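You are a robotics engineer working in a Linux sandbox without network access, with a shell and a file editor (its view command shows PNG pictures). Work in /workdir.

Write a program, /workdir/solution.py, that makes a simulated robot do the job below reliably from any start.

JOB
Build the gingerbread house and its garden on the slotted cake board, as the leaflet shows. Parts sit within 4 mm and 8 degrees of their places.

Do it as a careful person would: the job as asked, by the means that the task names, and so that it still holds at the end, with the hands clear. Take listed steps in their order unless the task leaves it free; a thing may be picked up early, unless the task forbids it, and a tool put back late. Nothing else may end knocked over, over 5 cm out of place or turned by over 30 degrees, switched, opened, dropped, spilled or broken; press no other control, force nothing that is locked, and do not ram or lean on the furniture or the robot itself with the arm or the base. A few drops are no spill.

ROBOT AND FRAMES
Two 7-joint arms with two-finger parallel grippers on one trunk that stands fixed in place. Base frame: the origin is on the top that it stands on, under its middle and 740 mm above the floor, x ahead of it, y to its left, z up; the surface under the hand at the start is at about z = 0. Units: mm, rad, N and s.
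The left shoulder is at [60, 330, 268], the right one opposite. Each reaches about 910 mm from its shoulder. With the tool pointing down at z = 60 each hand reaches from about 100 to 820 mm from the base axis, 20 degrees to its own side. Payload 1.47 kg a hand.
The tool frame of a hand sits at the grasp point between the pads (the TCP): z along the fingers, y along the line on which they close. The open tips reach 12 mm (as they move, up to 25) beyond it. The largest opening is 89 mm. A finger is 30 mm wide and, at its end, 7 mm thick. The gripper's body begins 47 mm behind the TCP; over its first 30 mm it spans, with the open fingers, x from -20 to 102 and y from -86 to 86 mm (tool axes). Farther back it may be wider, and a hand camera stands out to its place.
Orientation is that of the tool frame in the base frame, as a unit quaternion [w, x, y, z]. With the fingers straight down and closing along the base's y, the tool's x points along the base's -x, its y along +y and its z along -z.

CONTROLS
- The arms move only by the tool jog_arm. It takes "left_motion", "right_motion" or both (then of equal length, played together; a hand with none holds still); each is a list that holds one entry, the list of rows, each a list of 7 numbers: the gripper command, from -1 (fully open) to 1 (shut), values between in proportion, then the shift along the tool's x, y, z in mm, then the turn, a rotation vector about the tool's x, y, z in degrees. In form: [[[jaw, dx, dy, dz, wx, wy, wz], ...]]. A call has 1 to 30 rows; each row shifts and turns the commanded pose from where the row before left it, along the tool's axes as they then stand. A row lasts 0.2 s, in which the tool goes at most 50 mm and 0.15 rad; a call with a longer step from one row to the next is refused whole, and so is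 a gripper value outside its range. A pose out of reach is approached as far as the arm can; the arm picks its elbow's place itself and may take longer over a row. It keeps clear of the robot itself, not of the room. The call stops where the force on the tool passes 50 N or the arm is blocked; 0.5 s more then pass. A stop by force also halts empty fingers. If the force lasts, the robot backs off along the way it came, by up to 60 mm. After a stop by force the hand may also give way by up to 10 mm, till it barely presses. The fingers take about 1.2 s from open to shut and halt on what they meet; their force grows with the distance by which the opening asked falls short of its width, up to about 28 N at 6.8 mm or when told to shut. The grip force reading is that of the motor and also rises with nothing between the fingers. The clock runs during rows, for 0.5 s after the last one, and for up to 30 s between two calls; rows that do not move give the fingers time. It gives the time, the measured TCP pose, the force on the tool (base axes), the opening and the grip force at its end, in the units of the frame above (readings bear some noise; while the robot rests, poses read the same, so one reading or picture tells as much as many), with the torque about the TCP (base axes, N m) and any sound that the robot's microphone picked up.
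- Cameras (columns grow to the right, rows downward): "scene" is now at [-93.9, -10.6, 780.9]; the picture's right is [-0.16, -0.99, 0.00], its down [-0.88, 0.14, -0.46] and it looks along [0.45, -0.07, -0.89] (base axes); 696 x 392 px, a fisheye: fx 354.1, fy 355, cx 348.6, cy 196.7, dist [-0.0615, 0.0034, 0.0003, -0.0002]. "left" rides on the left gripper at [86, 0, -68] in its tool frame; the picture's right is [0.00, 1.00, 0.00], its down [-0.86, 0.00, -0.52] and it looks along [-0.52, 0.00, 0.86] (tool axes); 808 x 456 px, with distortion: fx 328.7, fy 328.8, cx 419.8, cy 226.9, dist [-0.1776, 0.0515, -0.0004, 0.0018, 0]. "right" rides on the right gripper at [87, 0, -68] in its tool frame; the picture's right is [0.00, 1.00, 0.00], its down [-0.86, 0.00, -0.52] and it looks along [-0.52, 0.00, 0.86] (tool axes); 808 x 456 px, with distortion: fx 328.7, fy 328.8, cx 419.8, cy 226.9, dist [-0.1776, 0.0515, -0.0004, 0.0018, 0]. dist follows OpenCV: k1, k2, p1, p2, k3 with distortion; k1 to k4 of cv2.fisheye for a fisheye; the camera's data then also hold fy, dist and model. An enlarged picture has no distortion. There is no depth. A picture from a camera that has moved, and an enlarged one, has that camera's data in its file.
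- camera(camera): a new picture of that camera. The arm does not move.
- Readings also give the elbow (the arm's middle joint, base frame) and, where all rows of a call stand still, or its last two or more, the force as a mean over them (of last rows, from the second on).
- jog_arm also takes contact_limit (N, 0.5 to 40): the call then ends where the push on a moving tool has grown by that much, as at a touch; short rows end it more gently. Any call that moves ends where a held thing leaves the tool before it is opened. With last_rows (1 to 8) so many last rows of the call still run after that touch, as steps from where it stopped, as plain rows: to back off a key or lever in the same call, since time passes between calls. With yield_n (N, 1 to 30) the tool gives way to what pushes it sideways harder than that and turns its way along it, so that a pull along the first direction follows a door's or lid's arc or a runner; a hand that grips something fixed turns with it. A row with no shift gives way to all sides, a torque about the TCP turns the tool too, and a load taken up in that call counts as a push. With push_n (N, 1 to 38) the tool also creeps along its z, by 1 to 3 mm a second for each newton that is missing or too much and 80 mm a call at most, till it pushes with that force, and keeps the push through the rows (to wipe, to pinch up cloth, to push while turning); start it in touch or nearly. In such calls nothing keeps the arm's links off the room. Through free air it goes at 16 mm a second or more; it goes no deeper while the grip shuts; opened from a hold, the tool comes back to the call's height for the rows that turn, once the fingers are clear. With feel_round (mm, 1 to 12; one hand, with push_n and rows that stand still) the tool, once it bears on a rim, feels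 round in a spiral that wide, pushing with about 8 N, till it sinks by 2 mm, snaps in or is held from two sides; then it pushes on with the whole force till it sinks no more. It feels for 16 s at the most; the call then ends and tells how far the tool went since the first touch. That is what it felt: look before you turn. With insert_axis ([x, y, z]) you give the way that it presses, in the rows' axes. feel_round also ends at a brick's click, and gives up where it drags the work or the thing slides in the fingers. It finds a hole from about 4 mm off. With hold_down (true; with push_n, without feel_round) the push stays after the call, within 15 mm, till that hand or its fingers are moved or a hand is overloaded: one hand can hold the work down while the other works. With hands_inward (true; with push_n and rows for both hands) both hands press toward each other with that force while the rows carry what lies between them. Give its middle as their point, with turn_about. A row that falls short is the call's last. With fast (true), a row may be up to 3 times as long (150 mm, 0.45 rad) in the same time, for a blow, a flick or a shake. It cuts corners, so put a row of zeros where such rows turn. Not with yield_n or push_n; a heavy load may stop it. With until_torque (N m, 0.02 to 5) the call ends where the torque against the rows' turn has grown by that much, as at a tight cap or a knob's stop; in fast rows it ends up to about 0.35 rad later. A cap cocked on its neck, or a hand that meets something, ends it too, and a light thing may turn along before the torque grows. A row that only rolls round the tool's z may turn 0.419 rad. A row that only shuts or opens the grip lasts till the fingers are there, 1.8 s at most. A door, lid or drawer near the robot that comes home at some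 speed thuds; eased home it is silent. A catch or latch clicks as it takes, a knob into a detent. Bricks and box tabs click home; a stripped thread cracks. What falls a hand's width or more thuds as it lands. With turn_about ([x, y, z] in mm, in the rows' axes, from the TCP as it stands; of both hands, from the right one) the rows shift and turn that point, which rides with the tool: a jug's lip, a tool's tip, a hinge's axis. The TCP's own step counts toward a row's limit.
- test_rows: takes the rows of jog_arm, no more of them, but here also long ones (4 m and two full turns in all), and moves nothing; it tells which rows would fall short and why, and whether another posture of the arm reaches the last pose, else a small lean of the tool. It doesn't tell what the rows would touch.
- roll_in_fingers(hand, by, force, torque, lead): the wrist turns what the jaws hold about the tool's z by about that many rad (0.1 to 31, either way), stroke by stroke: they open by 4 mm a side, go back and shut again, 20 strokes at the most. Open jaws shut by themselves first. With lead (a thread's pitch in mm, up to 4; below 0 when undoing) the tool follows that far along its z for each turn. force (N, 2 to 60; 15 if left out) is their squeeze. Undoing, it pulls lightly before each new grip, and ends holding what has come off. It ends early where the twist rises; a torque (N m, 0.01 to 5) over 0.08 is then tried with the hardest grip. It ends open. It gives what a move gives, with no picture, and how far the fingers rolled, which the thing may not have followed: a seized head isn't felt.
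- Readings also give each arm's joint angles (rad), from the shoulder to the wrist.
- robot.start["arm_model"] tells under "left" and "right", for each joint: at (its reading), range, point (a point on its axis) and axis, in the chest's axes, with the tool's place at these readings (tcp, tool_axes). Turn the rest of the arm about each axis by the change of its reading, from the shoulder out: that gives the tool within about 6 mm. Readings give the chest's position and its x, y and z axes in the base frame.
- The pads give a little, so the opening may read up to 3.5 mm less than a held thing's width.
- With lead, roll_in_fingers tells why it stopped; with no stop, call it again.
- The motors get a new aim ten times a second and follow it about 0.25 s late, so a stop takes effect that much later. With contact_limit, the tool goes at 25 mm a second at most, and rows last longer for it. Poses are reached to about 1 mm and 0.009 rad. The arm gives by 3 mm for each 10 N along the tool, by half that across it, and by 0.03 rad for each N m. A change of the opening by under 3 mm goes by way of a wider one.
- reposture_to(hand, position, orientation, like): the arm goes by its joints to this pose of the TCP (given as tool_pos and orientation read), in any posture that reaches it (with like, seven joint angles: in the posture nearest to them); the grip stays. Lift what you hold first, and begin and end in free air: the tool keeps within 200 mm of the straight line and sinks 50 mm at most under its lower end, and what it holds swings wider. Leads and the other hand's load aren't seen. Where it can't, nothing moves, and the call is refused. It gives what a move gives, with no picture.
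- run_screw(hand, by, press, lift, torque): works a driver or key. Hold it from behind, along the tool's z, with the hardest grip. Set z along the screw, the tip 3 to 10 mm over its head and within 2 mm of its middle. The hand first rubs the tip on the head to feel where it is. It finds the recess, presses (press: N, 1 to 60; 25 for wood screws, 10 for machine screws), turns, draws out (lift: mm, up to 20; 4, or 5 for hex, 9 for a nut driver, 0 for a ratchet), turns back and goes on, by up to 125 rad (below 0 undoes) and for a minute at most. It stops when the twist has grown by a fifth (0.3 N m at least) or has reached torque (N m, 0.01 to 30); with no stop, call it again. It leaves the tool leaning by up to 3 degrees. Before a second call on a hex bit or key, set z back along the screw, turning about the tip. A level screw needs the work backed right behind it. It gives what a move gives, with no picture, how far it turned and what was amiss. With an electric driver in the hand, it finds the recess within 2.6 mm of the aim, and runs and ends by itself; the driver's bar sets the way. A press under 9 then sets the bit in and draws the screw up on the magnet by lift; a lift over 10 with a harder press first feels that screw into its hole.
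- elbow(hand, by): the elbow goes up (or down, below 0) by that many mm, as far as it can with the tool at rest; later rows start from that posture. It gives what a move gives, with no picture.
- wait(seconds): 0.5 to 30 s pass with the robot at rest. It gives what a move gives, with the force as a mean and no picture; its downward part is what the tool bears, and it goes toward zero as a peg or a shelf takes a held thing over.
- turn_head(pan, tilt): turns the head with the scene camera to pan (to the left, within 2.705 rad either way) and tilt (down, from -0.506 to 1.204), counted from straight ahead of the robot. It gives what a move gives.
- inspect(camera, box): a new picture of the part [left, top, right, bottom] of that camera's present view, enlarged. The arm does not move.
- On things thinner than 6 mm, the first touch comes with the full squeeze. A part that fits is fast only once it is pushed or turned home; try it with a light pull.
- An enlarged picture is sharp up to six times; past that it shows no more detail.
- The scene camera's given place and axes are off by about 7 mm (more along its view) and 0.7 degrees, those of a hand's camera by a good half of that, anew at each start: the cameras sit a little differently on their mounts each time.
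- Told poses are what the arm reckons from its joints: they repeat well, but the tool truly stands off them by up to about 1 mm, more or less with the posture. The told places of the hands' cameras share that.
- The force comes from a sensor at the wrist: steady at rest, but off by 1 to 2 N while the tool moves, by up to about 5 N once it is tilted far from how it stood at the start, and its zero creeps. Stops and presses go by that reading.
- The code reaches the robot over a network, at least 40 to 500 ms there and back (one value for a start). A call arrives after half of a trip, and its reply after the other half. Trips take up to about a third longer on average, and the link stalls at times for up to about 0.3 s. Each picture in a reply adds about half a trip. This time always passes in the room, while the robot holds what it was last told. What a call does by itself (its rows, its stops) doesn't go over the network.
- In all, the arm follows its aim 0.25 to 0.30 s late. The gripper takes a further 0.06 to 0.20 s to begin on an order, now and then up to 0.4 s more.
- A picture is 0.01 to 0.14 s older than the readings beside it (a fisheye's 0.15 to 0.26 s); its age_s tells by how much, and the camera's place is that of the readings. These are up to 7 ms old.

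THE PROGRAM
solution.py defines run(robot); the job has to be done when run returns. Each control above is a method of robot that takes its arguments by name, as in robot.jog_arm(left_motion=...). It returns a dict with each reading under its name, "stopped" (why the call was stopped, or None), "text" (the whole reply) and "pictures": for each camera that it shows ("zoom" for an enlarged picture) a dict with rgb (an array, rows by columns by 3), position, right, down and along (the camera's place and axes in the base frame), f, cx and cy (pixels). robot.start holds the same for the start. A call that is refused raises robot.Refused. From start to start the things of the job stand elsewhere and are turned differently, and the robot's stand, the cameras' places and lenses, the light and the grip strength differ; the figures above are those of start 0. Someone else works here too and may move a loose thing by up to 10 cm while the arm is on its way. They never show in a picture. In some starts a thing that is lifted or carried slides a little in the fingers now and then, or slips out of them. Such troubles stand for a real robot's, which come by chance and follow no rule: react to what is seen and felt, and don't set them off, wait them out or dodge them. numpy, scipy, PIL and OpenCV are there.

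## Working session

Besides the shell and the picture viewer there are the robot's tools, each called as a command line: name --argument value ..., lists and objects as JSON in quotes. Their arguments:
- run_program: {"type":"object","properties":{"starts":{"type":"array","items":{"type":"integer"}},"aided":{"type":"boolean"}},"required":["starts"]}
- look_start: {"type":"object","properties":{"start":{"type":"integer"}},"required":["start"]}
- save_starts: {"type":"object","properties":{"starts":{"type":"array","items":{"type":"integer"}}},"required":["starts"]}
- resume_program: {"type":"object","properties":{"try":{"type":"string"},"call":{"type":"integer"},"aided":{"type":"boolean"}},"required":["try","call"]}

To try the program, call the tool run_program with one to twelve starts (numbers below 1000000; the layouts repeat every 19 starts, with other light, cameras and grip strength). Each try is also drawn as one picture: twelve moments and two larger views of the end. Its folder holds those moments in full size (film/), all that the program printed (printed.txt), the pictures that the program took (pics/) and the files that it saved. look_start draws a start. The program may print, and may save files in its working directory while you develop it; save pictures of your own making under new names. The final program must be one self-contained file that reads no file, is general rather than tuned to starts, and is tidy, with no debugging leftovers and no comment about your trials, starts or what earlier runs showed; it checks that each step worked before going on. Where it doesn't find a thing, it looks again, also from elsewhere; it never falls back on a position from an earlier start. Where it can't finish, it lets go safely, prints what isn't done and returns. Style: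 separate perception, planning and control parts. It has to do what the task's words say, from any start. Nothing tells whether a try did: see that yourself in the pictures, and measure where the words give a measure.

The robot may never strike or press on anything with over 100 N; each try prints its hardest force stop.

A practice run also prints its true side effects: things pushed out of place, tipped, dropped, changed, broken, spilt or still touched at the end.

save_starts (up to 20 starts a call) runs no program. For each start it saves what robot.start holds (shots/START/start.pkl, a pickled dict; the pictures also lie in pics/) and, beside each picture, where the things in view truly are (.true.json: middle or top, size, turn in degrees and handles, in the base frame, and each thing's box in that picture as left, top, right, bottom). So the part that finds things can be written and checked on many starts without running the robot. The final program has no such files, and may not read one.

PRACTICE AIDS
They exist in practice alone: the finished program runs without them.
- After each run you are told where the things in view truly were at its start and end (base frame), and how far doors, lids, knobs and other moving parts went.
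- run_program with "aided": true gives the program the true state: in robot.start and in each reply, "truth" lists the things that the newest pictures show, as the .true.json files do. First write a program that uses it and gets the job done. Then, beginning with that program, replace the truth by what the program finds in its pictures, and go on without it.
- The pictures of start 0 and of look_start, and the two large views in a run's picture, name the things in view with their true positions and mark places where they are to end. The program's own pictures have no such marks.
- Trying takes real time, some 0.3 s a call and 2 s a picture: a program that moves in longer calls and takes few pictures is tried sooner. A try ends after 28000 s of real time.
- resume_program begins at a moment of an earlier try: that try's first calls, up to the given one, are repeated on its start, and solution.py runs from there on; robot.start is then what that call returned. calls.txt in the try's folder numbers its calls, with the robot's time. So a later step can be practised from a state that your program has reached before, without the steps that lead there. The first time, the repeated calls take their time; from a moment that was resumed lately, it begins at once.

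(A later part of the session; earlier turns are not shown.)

```bash
cd /workdir && ls && wc -l src/*.py && cat src/a_geometry.py src/b_kit.py
```

```text
build.py
dev.py
ed.py
exp1.py
exp2.py
exp3.py
explib.py
geo1.py
geo2.py
geo3.py
geo4.py
geo5.py
geo6.py
geo7.py
geo8.py
geo9.py
pics
runs
shots
solution.py
src
start0
t1.py
t2.py
tools.py
v
  146 src/a_geometry.py
  125 src/b_kit.py
  274 src/c_edges.py
  276 src/d_find.py
  193 src/e_plan.py
   69 src/f_control.py
  212 src/g_build.py
   99 src/z_dev.py
 1394 total
import functools
import itertools
from collections import namedtuple

import cv2
import numpy as np
from scipy.ndimage import map_coordinates
from scipy.spatial import cKDTree
from scipy.spatial.transform import Rotation

# ============================================================================
# Geometry: poses are 4 x 4 matrices, lengths mm, angles degrees
# ============================================================================


def pose(xyz=(0, 0, 0), turn=(0, 0, 0)):
    """Pose from a place and a rotation vector."""
    T = np.eye(4)
    T[:3, :3] = Rotation.from_rotvec(np.asarray(turn, float), degrees=True).as_matrix()
    T[:3, 3] = xyz
    return T


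def flat(x=0, y=0, z=0, yaw=0):
    """Pose that is turned about z only."""
    return pose((x, y, z), (0, 0, yaw))


def inverse(T):
    out = np.eye(4)
    out[:3, :3] = T[:3, :3].T
    out[:3, 3] = -T[:3, :3].T @ T[:3, 3]
    return out


def moved(T, shift):
    """T shifted along the base's axes."""
    return pose(shift) @ T


def raised(T, height):
    return moved(T, (0, 0, height))


def apply(T, points):
    return np.asarray(points, float) @ T[:3, :3].T + T[:3, 3]


def turn_of(T):
    return Rotation.from_matrix(T[:3, :3]).as_rotvec(degrees=True)


def twist_of(T):
    """The six numbers that pose() makes T from."""
    return np.r_[T[:3, 3], turn_of(T)]


def apart(A, B):
    """The distance and the angle between two poses."""
    twist = twist_of(inverse(A) @ B)
    return np.linalg.norm(twist[:3]), np.linalg.norm(twist[3:])


def yaw_of(T):
    return np.degrees(np.arctan2(T[1, 0], T[0, 0]))


def wrap(angle, period=360.0):
    return (angle + period / 2) % period - period / 2


def unit(v):
    v = np.asarray(v, float)
    return v / (np.linalg.norm(v, axis=-1, keepdims=True) + 1e-12)


class Solid:
    """A closed polyhedron of one paint, with sample points along its edges."""

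    def __init__(self, vertices, faces, paint, rounding=0.0, spacing=2.0):
        self.vertices = np.asarray(vertices, float)
        self.paint, self.rounding = paint, rounding
        areas = np.array([np.cross(self.vertices[f], np.roll(self.vertices[f], -1, 0)).sum(0) for f in faces])
        if sum(a @ self.vertices[f[0]] for a, f in zip(areas, faces)) < 0:
            faces, areas = [f[::-1] for f in faces], -areas
        self.faces, self.normals = faces, unit(areas)
        self.offsets = np.array([n @ self.vertices[f[0]] for n, f in zip(self.normals, faces)])
        owner = {(a, b): k for k, f in enumerate(faces) for a, b in zip(f, f[1:] + f[:1])}
        samples = []
        for (a, b), k in owner.items():
            if a < b and self.normals[k] @ self.normals[owner[b, a]] < 0.9999:
                start, span = self.vertices[a], self.vertices[b] - self.vertices[a]
                count = max(1, int(np.linalg.norm(span) / spacing))
                samples += [(start + span * (i + 0.5) / count, unit(span), self.normals[k], self.normals[owner[b, a]])
                            for i in range(count)]
        self.points, self.tangents, self.side_a, self.side_b = np.array(samples).transpose(1, 0, 2)


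def loft(loops, paint, closed=False, at=np.eye(4), **options):
    """Solid through loops of equally many points; closed joins the last to the first."""
    n, count = len(loops[0]), len(loops)
    faces = [[k * n + i, k * n + (i + 1) % n, (k + 1) % count * n + (i + 1) % n, (k + 1) % count * n + i]
             for k in range(count if closed else count - 1) for i in range(n)]
    if not closed:
        faces += [list(range(n))[::-1], list(range((count - 1) * n, count * n))]
    return Solid(apply(at, np.vstack(loops)), faces, paint, **options)


def rectangle(length, width, z):
    return [(sx * length / 2, sy * width / 2, z) for sx, sy in ((1, 1), (-1, 1), (-1, -1), (1, -1))]


def circle(radius, z, count=24):
    return [(radius * np.cos(a), radius * np.sin(a), z) for a in np.arange(count) * 2 * np.pi / count]


def block(length, width, low, high, paint, **options):
    return loft([rectangle(length, width, low), rectangle(length, width, high)], paint, **options)


def lathe(profile, paint, **options):
    return loft([circle(radius, z) for radius, z in profile], paint, **options)


class Body:
    """Solids that move together, with their pose in the base frame."""

    def __init__(self, solids, at=np.eye(4), name=""):
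        self.solids, self.pose, self.name = solids, at.copy(), name
        corners = np.vstack([solid.vertices for solid in solids])
        self.low, self.high = corners.min(0), corners.max(0)

    @property
    def middle(self):
        return apply(self.pose, (self.low + self.high) / 2)

    def box(self, margin=0.0):
        """The corners of the box around it."""
        return apply(self.pose, list(itertools.product(*zip(self.low - margin, self.high + margin))))

    def points(self):
        """Points along all its edges."""
        return apply(self.pose, np.vstack([solid.points for solid in self.solids]))

    def at(self, T):
        return Body(self.solids, T, self.name)


# ============================================================================
# The kit: shapes of the board, the trays and the parts, and the leaflet's places
# ============================================================================

SIGNS = {"left": 1, "right": -1}
THICKNESS = 7.0
BOARD_TOP = 12.0
TRAY_TOP = 4.3
SLOT_DEPTH = 10.5
PITCH = 40.0
NOTCH = (64.3, 53.6)
STICK_RADIUS, STICK_LENGTH = 6.0, 120.0
GUMDROP_RADIUS, GUMDROP_HEIGHT = 9.0, 22.0
KNOB_RADIUS, KNOB_TOP = 10.0, 21.0

GABLE = [(54.7, 0), (54.8, 39.9), (70.9, 48.1), (77.5, 55.6), (71.4, 60.8), NOTCH, (3.6, 104.5)]
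HALF_OUTLINES = {
    "window gable": GABLE,
    "door gable": [(9.5, 52), (15, 39.5), (15, 0)] + GABLE,
    "side wall": [(42.4, 0), (42.4, 60.2)],
    "heart": [(10, 0), (11, 1.5), (11, 11.5), (6.4, 15.6), (15.9, 26.1), (19.5, 31.2), (19.8, 36.5), (18, 41.2),
              (13.3, 44.3), (8, 45), (3.2, 42.8), (0, 39.2)],
    "door": [(12.3, 0), (13.4, 1.5), (13.4, 39), (7.8, 47.7)],
    "tree foot": [(15, 0), (15, 12), (27, 12), (15.5, 34), (22, 34), (11, 62), (6, 62), (3.9, 58.7), (3.9, 36)],
    "tree top": [(3.9, 24), (3.9, 3.3), (5.8, 0), (27, 0), (15.5, 22), (22, 22), (10, 50), (15, 50), (1.9, 77.8)],
    "fence": [(33.7, 0), (35, 1.5), (35, 29), (28, 36.8), (21, 28.8), (14, 36.8), (7, 28.8), (0, 36.8)],
}


def cookie(half):
    """An upright part from its right half: x across, y through it, z up from its foot."""
    outline = list(half) + [(-x, z) for x, z in half[::-1] if x > 0]
    return [loft([[(x, y, z) for x, z in outline] for y in (-THICKNESS / 2, THICKNESS / 2)], "brown", rounding=0.8,
                 spacing=1.5)]


SHAPES = {kind: cookie(half) for kind, half in HALF_OUTLINES.items()}
SHAPES["roof panel"] = [block(124, 82, 0, THICKNESS, "brown", rounding=0.8),
                        lathe([(KNOB_RADIUS, THICKNESS), (KNOB_RADIUS, 18), (8, KNOB_TOP)], "red")]
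SHAPES["peppermint stick"] = [lathe([(5, -60), (6, -59), (6, 59), (5, 60)], "sugar", at=pose(turn=(0, 90, 0)))]
GUMDROPS = {paint + " gumdrop": paint for paint in ("red", "green", "yellow", "purple")}
SHAPES.update({kind: [lathe([(9, 0), (8.8, 12), (7.6, 17), (5, 20.5), (1.5, 22)], paint, spacing=1.5)]
               for kind, paint in GUMDROPS.items()})

SLOTS = {"right tree": (flat(-15, -108, BOARD_TOP, 90), 38.8), "left tree": (flat(20, 108, BOARD_TOP, 90), 38.8),
         "heart": (flat(43, -70, BOARD_TOP, 90), 30.8), "door": (flat(26, 25, BOARD_TOP, 25), 35.8),
         "right fence": (flat(96, -94, BOARD_TOP, 90), 78.8), "left fence": (flat(96, 94, BOARD_TOP, 90), 78.8)}
RINGS = {"red": flat(63, -26, BOARD_TOP), "green": flat(63, 26, BOARD_TOP),
         "yellow": flat(98, -26, BOARD_TOP), "purple": flat(98, 26, BOARD_TOP)}
HOUSE = flat(-50, 0, BOARD_TOP)


def board_shape():
    """The board; its x points from the house to the garden's gate."""
    def frame(length, width, height, at):
        loops = [rectangle(length, width, 0), rectangle(length, width, height),
                 rectangle(length - 8.2, width - 8.2, height - 1.3), rectangle(length - 8.2, width - 8.2, 0)]
        return loft(loops, "white", closed=True, at=at, spacing=3)

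    floor = [rectangle(85.4, 95.4, 0), rectangle(85.4, 95.4, 9.5), rectangle(82.4, 92.4, 11)]
    ring = [circle(12.6, 0), circle(12.6, 4.9), circle(9.6, 3.9), circle(9.6, 0)]
    return ([block(230, 280, 0, BOARD_TOP, "blue", rounding=2.5, spacing=4), frame(108.8, 119, 10.3, HOUSE),
             loft(floor, "white", at=HOUSE, spacing=3)]
            + [frame(length, 15.7, 8.6, at) for at, length in SLOTS.values()]
            + [loft(ring, "white", closed=True, at=at, spacing=9) for at in RINGS.values()])


# What each tray holds: kind, x, y and the length of the rails that it stands between.
TRAY_CONTENTS = {
    "right": [("window gable", -120, 0, 100), ("door gable", -75, 0, 100), ("side wall", -30, 56, 60),
              ("side wall", -30, -56, 60), ("roof panel", 71, 56, 0), ("roof panel", 71, -56, 0)],
    "left": [("heart", 15, 50, 32), ("door", 15, -50, 32), ("peppermint stick", 63, 0, 0),
             ("tree foot", -75, -50, 36), ("tree foot", -75, 50, 36), ("tree top", -120, -50, 52),
             ("tree top", -120, 50, 52), ("fence", -30, -54, 60), ("fence", -30, 54, 60)],
}


def tray_shape(side):
    def rounded(inset, z):
        corners = rectangle(300 - 32, 240 - 32, z)
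        return [(x + (16 - inset) * np.cos(a), y + (16 - inset) * np.sin(a), z) for k, (x, y, _) in enumerate(corners)
                for a in (k + np.linspace(0, 1, 4)) * np.pi / 2]

    solids = [loft([rounded(3, 0), rounded(0, 10), rounded(3, 10), rounded(6, TRAY_TOP)], "tray", spacing=4)]
    for kind, x, y, rail in TRAY_CONTENTS[side]:
        if rail:
            solids += [block(6, rail, TRAY_TOP, TRAY_TOP + 7, "wood", at=flat(x + dx, y)) for dx in (-7, 7)]
        elif kind == "peppermint stick":
            solids += [block(22, 8, TRAY_TOP, TRAY_TOP + 8, "wood", at=flat(x, y + dy)) for dy in (-40, 40)]
    return solids


def place_on_tray(kind, x, y):
    if kind == "roof panel":
        return flat(x, y, TRAY_TOP)
    return flat(x, y, 17 if kind == "peppermint stick" else TRAY_TOP, 90)


def leaflet_shape():
    """The leaflet on its stand; it faces along x."""
    sheet = pose((92, 0, 0), (0, -25, 0))
    return ([block(185, 424, 0, 4, "paper", spacing=10)]
            + [block(4, 424, z, z + 30, "paper", at=sheet, spacing=10) for z in range(0, 300, 30)])


def fingertip_reach(opening):
    """How far the fingertips stand beyond the TCP; the fingers swing on links."""
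    return np.sqrt(53.5 ** 2 - (opening / 2 - 10) ** 2) - 28.9


@functools.lru_cache(maxsize=None)
def gripper_shape(opening):
    """The hand, in its tool frame."""
    tip, pad = fingertip_reach(opening), opening / 2
    solids = [block(60, 100, -150, -47, "shell")]
    for side in (1, -1):
        def section(inner, outer, z, half_width=15.0):
            return [(x, side * (pad + y), z) for x, y in ((half_width, inner), (-half_width, inner),
                                                          (-half_width, outer), (half_width, outer))]
        solids += [loft([section(0, 7, tip, 13), section(0, 7, tip - 2), section(0, 7, tip - 40)], "black"),
                   loft([section(7, 12, tip - 14), section(7, 12, tip - 40)], "black"),
                   loft([section(0, 12, tip - 40), section(0, 32, tip - 60), section(10, 46, tip - 70)], "black")]
    return solids
```

```bash
cd /workdir && cat src/c_edges.py
```

```text
# ============================================================================
# Perception: pictures, and models fitted to the edges in them
# ============================================================================

TRACKED_PAINTS = ("white", "brown", "red", "sugar", "tray", "green", "yellow", "purple")
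EDGE_WEIGHT = 0.15  # neighbouring edge points share their errors


def camera_pose(picture):
    axes = np.array([picture["right"], picture["down"], picture["along"]], float).T
    return pose(picture["position"], Rotation.from_matrix(axes).as_rotvec(degrees=True))


class View:
    """A picture without distortion and the pose of its camera (right, down, along)."""

    def __init__(self, picture, camera=None):
        self.camera = camera
        self.hands = []
        self.told = camera_pose(picture)
        self.pose = self.told.copy()
        self.f, self.centre = float(picture["f"]), np.array([picture["cx"], picture["cy"]], float)
        rgb = np.ascontiguousarray(picture["rgb"], np.uint8)
        self.valid = np.ones(rgb.shape[:2], bool)
        if picture.get("dist") is not None:
            rgb = self._straighten(rgb, picture)
        self.raw = rgb
        self.size = np.array(rgb.shape[1::-1])
        self.balance(np.ones(3))

    def balance(self, cast):
        self.rgb = cv2.GaussianBlur(self.raw.astype(np.float32), (3, 3), 0.6) / np.asarray(cast, np.float32)

    def _straighten(self, rgb, picture):
        lens = np.array([[self.f, 0, self.centre[0]], [0, picture.get("fy", self.f), self.centre[1]], [0, 0, 1]])
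        margin = np.array([70, 30])
        self.centre = self.centre + margin
        ideal = np.array([[self.f, 0, self.centre[0]], [0, self.f, self.centre[1]], [0, 0, 1]])
        size = tuple(int(n) for n in np.array(rgb.shape[1::-1]) + 2 * margin)
        model = cv2.fisheye if picture.get("model") == "fisheye" else cv2
        u, v = model.initUndistortRectifyMap(lens, np.array(picture["dist"], float), np.eye(3), ideal, size,
                                             cv2.CV_32FC1)
        self.valid = (u > 1) & (v > 1) & (u < rgb.shape[1] - 2) & (v < rgb.shape[0] - 2)
        return cv2.remap(rgb, u, v, cv2.INTER_CUBIC)

    def pixels(self, local):
        """Pixels of points that are given in the camera's axes."""
        return self.f * local[..., :2] / np.maximum(local[..., 2:], 1.0) + self.centre

    def project(self, points):
        return self.pixels(apply(inverse(self.pose), points))

    def scale(self, point):
        """Pixels per mm at a point."""
        return self.f / max(apply(inverse(self.pose), point)[2], 60.0)

    def rays(self, pixels):
        pixels = np.asarray(pixels, float)
        local = np.concatenate([(pixels - self.centre) / self.f, np.ones(pixels.shape[:-1] + (1,))], -1)
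        return unit(local @ self.pose[:3, :3].T)

    def on_level(self, pixels, z):
        """Where the rays through pixels meet the level z."""
        rays, eye = self.rays(pixels), self.pose[:3, 3]
        return eye + rays * (z - eye[2]) / np.minimum(rays[..., 2:], -1e-3)

    def lookup(self, image, pixels, outside=0):
        """Values of an image of this view's size at the nearest pixels."""
        u, v = np.moveaxis(np.rint(pixels).astype(int), -1, 0)
        inside = (u >= 0) & (v >= 0) & (u < self.size[0]) & (v < self.size[1])
        return np.where(inside, image[np.clip(v, 0, self.size[1] - 1), np.clip(u, 0, self.size[0] - 1)], outside)

    def colours(self, pixels):
        where = [pixels[..., 1], pixels[..., 0]]
        return np.stack([map_coordinates(self.rgb[..., k], where, order=1, mode="nearest") for k in range(3)], -1)


def ramp(value, low, high):
    return np.clip((value - low) / (high - low), 0, 1)


def likeness(rgb, paint):
    """How much colours look like a paint, from 0 to 1."""
    r, g, b = np.moveaxis(np.log(np.maximum(rgb, 0) + 6), -1, 0)
    if paint == "blue":
        return ramp(b - r, 0.15, 0.4)
    if paint == "white":
        return ramp(b - r, 0.38, 0.1) * ramp(b - r, -0.5, -0.3) * ramp(g, 3.8, 4.3)
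    if paint == "brown":
        return ramp(r - g, 0.3, 0.46) * ramp(r - g, 1.2, 0.9) * ramp(g - b, 0.1, 0.3)
    if paint == "red":
        return ramp(r - g, 0.8, 1.15) * ramp(r - b, 0.2, 0.5)
    if paint == "green":
        return ramp(g - r, 0.15, 0.5) * ramp(g - b, 0.1, 0.4)
    if paint == "yellow":
        return ramp(g - b, 0.65, 1.0) * ramp(r - g, 0.38, 0.24) * ramp(r - g, -0.2, -0.05)
    if paint == "purple":
        return ramp(b - g, 0.25, 0.6) * ramp(r - g, 0.1, 0.35)
    if paint == "paper":
        return ramp(np.abs(r - b), 0.5, 0.3) * ramp(g, 4.5, 4.9)
    if paint == "sugar":
        return np.maximum(ramp(g, 4.95, 5.25) * ramp(r - b, 0.45, 0.3), ramp(r - g, 0.2, 0.4) * ramp(g - b, 0.3, 0.15))
    if paint == "tray":
        return ramp(np.abs(r - b), 0.4, 0.2) * ramp(g, 5.4, 5.15)
    raise ValueError(paint)


def clipped(polygon, near=8.0):
    """The part of a polygon, in camera axes, that lies ahead of the lens."""
    out = []
    for a, b in zip(polygon, np.roll(polygon, -1, 0)):
        if a[2] >= near:
            out.append(a)
        if (a[2] >= near) != (b[2] >= near):
            out.append(a + (b - a) * (near - a[2]) / (b[2] - a[2]))
    return np.array(out)


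class Drawing:
    """What a view should show of some bodies: the solid and its depth at each pixel."""

    def __init__(self, view, bodies):
        self.view = view
        bodies = bodies + [hand.at(view.pose @ hand.pose) for hand in view.hands]
        self.solids = [(None, None)] + [(body, solid) for body in bodies for solid in body.solids]
        self.index = np.zeros(view.size[::-1], np.int16)
        self.nearness = np.zeros(view.size[::-1], np.float32)
        self.paints = np.array(["table"] + [solid.paint for _, solid in self.solids[1:]])
        to_camera = inverse(view.pose)
        for number, (body, solid) in enumerate(self.solids[1:], 1):
            self._draw(number, solid, to_camera @ body.pose)

    def _draw(self, number, solid, T):
        view, corners = self.view, apply(T, solid.vertices)
        pixels, ahead = view.pixels(corners), corners[:, 2] > 8
        if not ahead.any() or ahead.all() and ((pixels.max(0) < 0).any() or (pixels.min(0) > view.size).any()):
            return
        normals = solid.normals @ T[:3, :3].T
        offsets = solid.offsets + normals @ T[:3, 3]
        for k in np.flatnonzero(offsets < -1e-3):
            face = solid.faces[k]
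            if not ahead[face].any():
                continue
            outline = pixels[face] if ahead[face].all() else view.pixels(clipped(corners[face]))
            low = np.maximum(np.floor(outline.min(0)), 0).astype(int)
            high = np.minimum(np.ceil(outline.max(0)) + 1, view.size).astype(int)
            if (high <= low).any():
                continue
            mask = np.zeros((high - low)[::-1], np.uint8)
            cv2.fillPoly(mask, [np.rint((outline - low) * 16).astype(np.int32)], 1, shift=4)
            a, b, c = (normals[k] / offsets[k]).tolist()
            x, y = (np.arange(low[i], high[i], dtype=np.float32) - float(view.centre[i]) for i in (0, 1))
            nearness = np.minimum(a / view.f * x + (b / view.f * y + c)[:, None], 1 / max(corners[face, 2].min(), 8))
            window = np.s_[low[1]:high[1], low[0]:high[0]]
            front = (mask > 0) & (nearness > self.nearness[window])
            self.nearness[window][front] = nearness[front]
            self.index[window][front] = number

    def painted(self):
        return self.paints[self.index]

    def mask(self, body=None, paint=None):
        chosen = [b is not None and (body is None or b is body) and paint in (None, s.paint) for b, s in self.solids]
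        return np.array(chosen)[self.index]

    def outline(self, body):
        """Per solid: visible outline points (body's axes), their pixels and outward normals."""
        view = self.view
        T = inverse(view.pose) @ body.pose
        eye = inverse(T)[:3, 3]
        for number, (owner, solid) in enumerate(self.solids):
            if owner is not body or solid.paint not in TRACKED_PAINTS:
                continue
            sight = solid.points - eye
            rim = (sight * solid.side_a).sum(1) * (sight * solid.side_b).sum(1) < 0
            rim &= np.abs((unit(sight) * solid.tangents).sum(1)) < 0.97
            a, b = solid.side_a[rim], solid.side_b[rim]
            outward = unit(np.cross(sight[rim], solid.tangents[rim]))
            outward *= np.sign((outward * (a + b)).sum(1, keepdims=True))
            points = solid.points[rim] + solid.rounding * (outward - (a + b) / (1 + (a * b).sum(1, keepdims=True)))
            local = apply(T, points)
            pixels, normals = view.pixels(local), unit((outward @ T[:3, :3].T)[:, :2])
            gap = (2.0 + 0.4 * solid.rounding * view.f / np.maximum(local[:, 2:], 8)) * normals
            inner, outer = pixels - 1.2 * normals, pixels + gap
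            seen = (local[:, 2] > 10) & (view.lookup(self.index, inner) == number)
            seen &= self.paints[view.lookup(self.index, outer)] != solid.paint
            for side, slack in ((inner, 12), (outer, 3)):
                seen &= view.lookup(self.nearness, side) * (local[:, 2] - slack) < 1
                seen &= view.lookup(view.valid, side) > 0
            for shift in (-4, 4):
                seen &= self.paints[view.lookup(self.index, pixels + shift * normals)] != "black"
            if seen.any():
                yield solid, points[seen], pixels[seen], normals[seen]


class Edges:
    """Outline points of a body, matched to where their paint ends in a view within reach mm."""

    def __init__(self, drawing, body, reach):
        self.view, self.body = drawing.view, body
        scale = self.view.scale(body.middle)
        self.noise = np.hypot(0.4, 0.2 * scale)
        self.expected = 0
        found = [(np.zeros((0, 3)), np.zeros((0, 2)), np.zeros((0, 2)))]
        for solid, points, pixels, normals in drawing.outline(body):
            offsets, good = self._search(solid.paint, pixels, normals, max(2.0, reach * scale))
            self.expected += len(points)
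            found.append((points[good], (pixels + offsets[:, None] * normals)[good], normals[good]))
        self.points, self.pixels, self.normals = (np.vstack(column) for column in zip(*found))

    def _search(self, paint, pixels, normals, reach):
        half = 5
        steps = np.arange(-int(2 * reach) - half, int(2 * reach) + half + 1) / 2
        places = pixels[:, None] + steps[:, None] * normals[:, None]
        profile = self.view.colours(places)
        like = likeness(profile, paint)
        count = len(steps) - 2 * half
        drop = (like[:, 1:count + 1] + like[:, 2:count + 2] - like[:, -count - 1:-1] - like[:, -count:]) / 2
        change = np.linalg.norm(profile[:, half - 1:-half - 1] - profile[:, half + 1:1 - half], axis=2)
        merit = drop + 0.5 * change / (change + 20) - 0.25 * np.abs(steps[half:-half]) / reach
        best, rows = merit.argmax(1), np.arange(len(pixels))
        window = profile[rows[:, None], best[:, None] + np.arange(2 * half + 1)]
        contrast = window[:, 1:3].mean(1) - window[:, -3:-1].mean(1)
        slope = np.maximum(-(np.diff(window, axis=1) * contrast[:, None]).sum(2), 0) ** 2 + 1e-9
        fine = (slope * (np.arange(2 * half) - half + 0.5) / 2).sum(1) / slope.sum(1)
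        good = (drop[rows, best] > 0.35) & (self.view.lookup(self.view.valid, places[rows, best + 2 * half]) > 0)
        return steps[half + best] + fine, good

    def misses(self):
        """How far the model's points now lie from their edges, in units of the noise."""
        pixels = self.view.pixels(apply(inverse(self.view.pose) @ self.body.pose, self.points))
        return ((pixels - self.pixels) * self.normals).sum(1) / self.noise


def agreement(edges):
    """The share of the expected outline that was found where the model has it."""
    return sum((np.abs(e.misses()) < 2.5).sum() for e in edges) / max(sum(e.expected for e in edges), 12)


def adjust(place, spread, edges, x, tolerance):
    """Finds the parameters for place(), which sets poses, that lay outlines on their matched edges.

    Each parameter is held toward zero by its expected spread.
    """
    def misses(z):
        place(z * spread)
        return np.concatenate([e.misses() for e in edges])

    z = x / spread
    now = misses(z)
    slopes = np.array([misses(z + step) - now for step in 1e-3 * np.eye(len(z))]).T / 1e-3
    for allowed in np.geomspace(max(1.5, tolerance), 1.5, 6):
        weighted = slopes * (EDGE_WEIGHT / (1 + (now / allowed) ** 2))[:, None]
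        z = z - np.linalg.solve(weighted.T @ slopes + np.eye(len(z)), weighted.T @ now + z)
        now = misses(z)
    return z * spread


def match_edges(views, targets, scenery, reach):
    bodies = targets + [body for body in scenery if body not in targets]
    return [Edges(drawing, body, reach) for drawing in (Drawing(view, bodies) for view in views) for body in targets]


def fit(place, spread, views, targets, scenery, reaches, x=None):
    """Matches edges and adjusts in turn, within ever shorter reach. Gives the last matches."""
    spread = np.asarray(spread, float)
    x = np.zeros(len(spread)) if x is None else np.asarray(x, float)
    for reach in reaches:
        place(x)
        edges = match_edges(views, targets, scenery, reach)
        x = adjust(place, spread, edges, x, 2 * reach)
    return edges
```

```bash
cd /workdir && cat src/d_find.py
```

```text
# ============================================================================
# Perception: finding things
# ============================================================================

MAP_STEP = 3.0
ICING = np.array([229.0, 221.0, 204.0])


def level_grid(z, centre, size):
    """Points over a patch of the level z; rows run along x."""
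    x, y = (c + np.arange(-s / 2, s / 2, MAP_STEP) for c, s in zip(centre, size))
    return np.stack(np.meshgrid(x, y, [z], indexing="ij"), -1)[:, :, 0]


def match_pattern(view, grid, score, pattern, radius, yaws):
    """The pose at which pattern(x, y) best fits score(colours) over a grid, and how well, up to 1."""
    pixels, n = view.project(grid), int(radius / MAP_STEP)
    field = np.pad((2 * score(view.colours(pixels)) - 1) * view.lookup(view.valid, pixels), n).astype(np.float32)
    x, y = np.meshgrid(*[np.arange(-n, n + 1) * MAP_STEP] * 2, indexing="ij")
    best = None, -1.0
    for yaw in yaws:
        c, s = np.cos(np.radians(yaw)), np.sin(np.radians(yaw))
        template = pattern(c * x + s * y, c * y - s * x).astype(np.float32)
        scores = cv2.matchTemplate(field, template, cv2.TM_CCORR) / np.abs(template).sum()
        i, j = np.unravel_index(scores.argmax(), scores.shape)
        if scores[i, j] > best[1]:
            best = flat(*grid[i, j, :2], 0, yaw), scores[i, j]
    return best


def plate_pattern(x, y, length, width, border, weight=1.0):
    """1 on a rectangle, -weight on a border around it."""
    beyond = np.maximum(np.abs(x) - length / 2, np.abs(y) - width / 2)
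    return np.where(beyond < 0, 1.0, np.where(beyond < border, -weight, 0.0))


def find_board(view):
    """The board's rough pose, or None."""
    def pattern(x, y):
        return plate_pattern(x, y, 230, 280, 15) * np.where((np.abs(x + 50) < 54) & (np.abs(y) < 60), -1, 1)

    found, score = match_pattern(view, level_grid(BOARD_TOP, (520, 0), (760, 1000)), lambda rgb: likeness(rgb, "blue"),
                                 pattern, 205, np.arange(-45, 46, 3))
    return found if score > 0.45 else None


def find_tray(view, near):
    """The rough pose of a tray near a place, or None."""
    found, score = match_pattern(view, level_grid(8, near[:2], (600, 540)),
                                 lambda rgb: np.maximum(likeness(rgb, "tray"), likeness(rgb, "brown")),
                                 lambda x, y: plate_pattern(x, y, 300, 240, 14, 3), 215, np.arange(-30, 31, 2))
    return found if score > 0.35 else None


def find_leaflet(view, near):
    """The pose of the leaflet's stand near a place, from behind, or None."""
    found, score = match_pattern(view, level_grid(4, near[:2], (480, 900)), lambda rgb: likeness(rgb, "paper"),
                                 lambda x, y: plate_pattern(x, y, 185, 424, 20, 2) * (x < 60), 260,
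                                 np.arange(-24, 25, 1.5))
    return found if score > 0.5 else None


def find_gumdrop(kind, views, scenery):
    """Where the views agree on a gumdrop's blob of colour (x, y), or None."""
    grid = level_grid(13, (460, 0), (720, 1500))
    radius = np.hypot(*np.meshgrid(*[np.arange(-9, 10) * MAP_STEP] * 2))
    disc, ring = radius < 7, np.abs(radius - 24) < 3
    blob = disc / disc.sum() - 1.5 * ring / ring.sum()
    votes, seen = np.zeros(grid.shape[:2]), np.zeros(grid.shape[:2])
    for view in views:
        taken = np.isin(Drawing(view, scenery).painted(), ("brown", "red", "paper", "black", "shell"))
        pixels = view.project(grid)
        free = view.lookup(view.valid & (cv2.dilate(taken.astype(np.uint8), np.ones((3, 3))) == 0), pixels)
        votes += np.maximum(cv2.filter2D(likeness(view.colours(pixels), GUMDROPS[kind]) * free * 1.0, -1, blob), 0)
        seen += free
    score = votes / (1 + 0.4 * cv2.blur(seen, (5, 5)))
    best = np.unravel_index(score.argmax(), score.shape)
    note("gumdrop", kind, grid[best][:2], score[best], seen[best])  # DEV
    return grid[best][:2] if score[best] > 0.3 else None


def colour_cast(view, board):
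    """A camera's gains, from the white of the board."""
    white = cv2.erode(Drawing(view, [board]).mask(paint="white").astype(np.uint8), np.ones((7, 7))) & view.valid
    gains = np.median(view.raw[white > 0], 0) / ICING if white.sum() > 50 else np.ones(3)
    return gains / gains[1]


def shift_bodies(bodies, pivot, axes=range(6)):
    """place() for fit(): moves bodies together by the chosen twist components about a pivot."""
    held = [inverse(pivot) @ body.pose for body in bodies]

    def place(x):
        twist = np.zeros(6)
        twist[list(axes)] = x
        for body, relative in zip(bodies, held):
            body.pose = pivot @ pose(twist[:3], twist[3:]) @ relative
    return place


def shift_view(view):
    """place() for fit(): moves a view's camera."""
    rest = view.pose.copy()

    def place(x):
        view.pose = rest @ pose(x[:3], x[3:])
    return place


def spreads(mm, degrees):
    return [mm] * 3 + [degrees] * 3


class Part(Body):
    """A part of the kit. Its name is its kind; step is set once it is built in."""

    def __init__(self, kind, at):
        super().__init__(SHAPES[kind], at, kind)
        self.step = None


class Scene:
    """What is known of the things on the table."""

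    def __init__(self):
        self.board = Body(board_shape())
        self.leaflet = None
        self.trays = {}
        self.parts = []

    def bodies(self, but=None):
        known = [self.board, self.leaflet, *self.trays.values(), *self.parts]
        return [body for body in known if body is not None and body is not but]

    def ground(self, xy):
        """The height of what a thing would stand on."""
        for body, top in [(self.board, BOARD_TOP)] + [(tray, TRAY_TOP) for tray in self.trays.values()]:
            if (np.abs(apply(inverse(body.pose), (*xy, 0))[:2]) < body.high[:2]).all():
                return top
        return 0.0

    def move_board(self, to):
        """Puts the board, with what is built on it, at a new pose."""
        shift = to @ inverse(self.board.pose)
        for body in [self.board] + [part for part in self.parts if part.step]:
            body.pose = shift @ body.pose

    def register(self, views):
        """Follows the board if it has slid, then sets the views' cameras right by it. Gives how well it fits."""
        known = self.board.pose
        fit(lambda x: self.move_board(known @ flat(x[0], x[1], 0, x[2])), (3, 3, 1), views, [self.board], self.bodies(),
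            (5, 2.5))
        slid = apart(known, self.board.pose)
        if slid[0] < 2 and slid[1] < 0.7:
            self.move_board(known)
        else:  # DEV
            note("BOARD SLID", twist_of(inverse(known) @ self.board.pose))  # DEV
        return [agreement(fit(shift_view(view), spreads(0.8, 0.12), [view], [self.board], self.bodies(), (2.5, 1.2)))
                for view in views]

    def register_afresh(self, view):
        """The same for a camera that may be far off. Gives the board's edges in it, or None."""
        rough = find_board(view)
        if rough is None:
            return None
        seen = self.board.at(rough)
        fit(shift_bodies([seen], rough, (0, 1, 5)), (10, 10, 4), [view], [seen], [], (6, 3))
        view.pose = self.board.pose @ inverse(seen.pose) @ view.pose
        edges = fit(shift_view(view), spreads(4, 0.5), [view], [self.board], [], (3, 1.5, 1.2))
        return edges if agreement(edges) > 0.35 else None

    def add_tray(self, side, views):
        """Finds a tray with its parts; the first view has to show it."""
        rough = find_tray(views[0], apply(self.board.pose, (0, 300 * SIGNS[side], 0)))
        if rough is None:
            return False
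        tray = Body(tray_shape(side), rough)
        group = [tray] + [Part(kind, rough @ place_on_tray(kind, x, y)) for kind, x, y, _ in TRAY_CONTENTS[side]]
        edges = fit(shift_bodies(group, rough, (0, 1, 5)), (10, 10, 4), views, group, self.bodies(), (8, 4, 2, 1.5))
        note("tray", side, tray.pose[:2, 3], yaw_of(tray.pose), agreement(edges),  # DEV
             np.array([agreement([e for e in edges if e.body is b]) for b in group]))  # DEV
        if agreement(edges) < 0.3:
            return False
        self.trays[side] = tray
        self.parts += group[1:]
        return True

    def add_gumdrop(self, kind, views):
        self.parts = [part for part in self.parts if part.name != kind]
        xy = find_gumdrop(kind, views, self.bodies())
        if xy is not None:
            self.parts.append(Part(kind, flat(*xy, self.ground(xy))))
            self.refit(self.parts[-1], views, (5, 5, 0.1, 0.1, 0.1, 0.1), (5, 2.5))
        return xy is not None

    def refit(self, part, views, spread, reaches=(4, 2, 1.2), pivot=None):
        """Fits a part's pose, from where it is thought to be. Gives how well it fits."""
        place = shift_bodies([part], part.pose if pivot is None else pivot)
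        edges = fit(place, spread, views, [part], self.bodies(), reaches)
        self.last = edges  # DEV
        return agreement(edges)


class Eyes:
    """The three cameras, with what has been learnt of their mounts and colours."""

    def __init__(self, robot, arms):
        self.robot, self.arms = robot, arms
        self.lenses = dict(robot.start["pictures"])
        self.riding = {side: inverse(arm.tool) @ camera_pose(self.lenses[side]) for side, arm in arms.items()}
        self.mounts = {camera: np.eye(4) for camera in self.lenses}
        self.casts = {camera: np.ones(3) for camera in self.lenses}

    def view(self, picture, camera):
        view = View(picture, camera)
        view.pose = view.told @ self.mounts[camera]
        view.balance(self.casts[camera])
        view.hands = [Body(gripper_shape(round(arm.opening)), inverse(view.pose) @ arm.tool)
                      for arm in self.arms.values()]
        view.number = self.robot.shots  # DEV
        return view

    def look(self, camera):
        self.lenses[camera] = self.robot.camera(camera=camera)["pictures"][camera]
        return self.view(self.lenses[camera], camera)

    def zoom(self, camera, centre, width):
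        """An enlarged view that spans width mm around a place."""
        lens = self.lenses[camera]
        told = self.arms[camera].tool @ self.riding[camera] if camera in self.arms else camera_pose(lens)
        local = apply(inverse(told @ self.mounts[camera]), centre)
        model = cv2.fisheye if lens.get("model") == "fisheye" else cv2
        matrix = np.array([[lens["f"], 0, lens["cx"]], [0, lens["f"], lens["cy"]], [0, 0, 1]], float)
        middle = model.projectPoints(local.reshape(1, 1, 3), np.zeros(3), np.zeros(3), matrix,
                                     np.array(lens["dist"], float))[0].ravel()
        size = np.array(lens["rgb"].shape[1::-1]) - 1.0
        half = size / 2 * min(lens["f"] * width / np.linalg.norm(local) / size[0], 1)
        middle = np.clip(middle, half, size - half)
        box = [int(round(n)) for n in (*(middle - half), *(middle + half))]
        return self.view(self.robot.inspect(camera=camera, box=box)["pictures"]["zoom"], camera)

    def face(self, point):
        """Turns the head to a place."""
        way = np.asarray(point) - self.lenses["scene"]["position"]
        tilt = np.arctan2(-way[2], np.hypot(*way[:2]))
        self.robot.turn_head(pan=float(np.arctan2(way[1], way[0])), tilt=float(min(tilt, 1.2)))

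    def calibrate(self, views, scene):
        """Finds the board's pose and the cameras' mounts together. Gives whether every camera saw the board."""
        matches = [edges[0] for edges in map(scene.register_afresh, views) if edges]
        usable, cameras, rough = [edges.view for edges in matches], list(self.mounts), scene.board.pose
        if any(sum(view.camera == camera for view in usable) < (2 if camera in self.arms else 1) for camera in cameras):
            return False
        for camera in cameras:
            self.casts[camera] = np.median([colour_cast(view, scene.board)
                                            for view in usable if view.camera == camera], 0)

        def place(x):
            scene.board.pose = rough @ flat(x[0], x[1], 0, x[2])
            twists = [pose(*twist) for twist in x[3:].reshape(-1, 2, 3)]
            self.mounts.update(zip(cameras, twists))
            for view, slack in zip(usable, twists[len(cameras):]):
                view.pose = view.told @ self.mounts[view.camera] @ slack

        spread = np.concatenate([(30, 30, 6)] + [spreads(4, 0.5) if c in self.arms else spreads(8, 0.8) for c in cameras]
                                + [spreads(0.5, 0.08)] * len(usable))
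        x = adjust(place, spread, matches, np.zeros(len(spread)), 100)
        for view in views:
            view.pose = view.told @ self.mounts[view.camera]
            view.balance(self.casts[view.camera])
        edges = fit(place, spread, usable, [scene.board], [], (1.5, 1.2), x)
        note("board", scene.board.pose[:2, 3], yaw_of(scene.board.pose), np.array([agreement([e]) for e in edges]))  # DEV
        note("mounts", *[twist_of(m) for m in self.mounts.values()], *self.casts.values())  # DEV
        return agreement(edges) > 0.4
```

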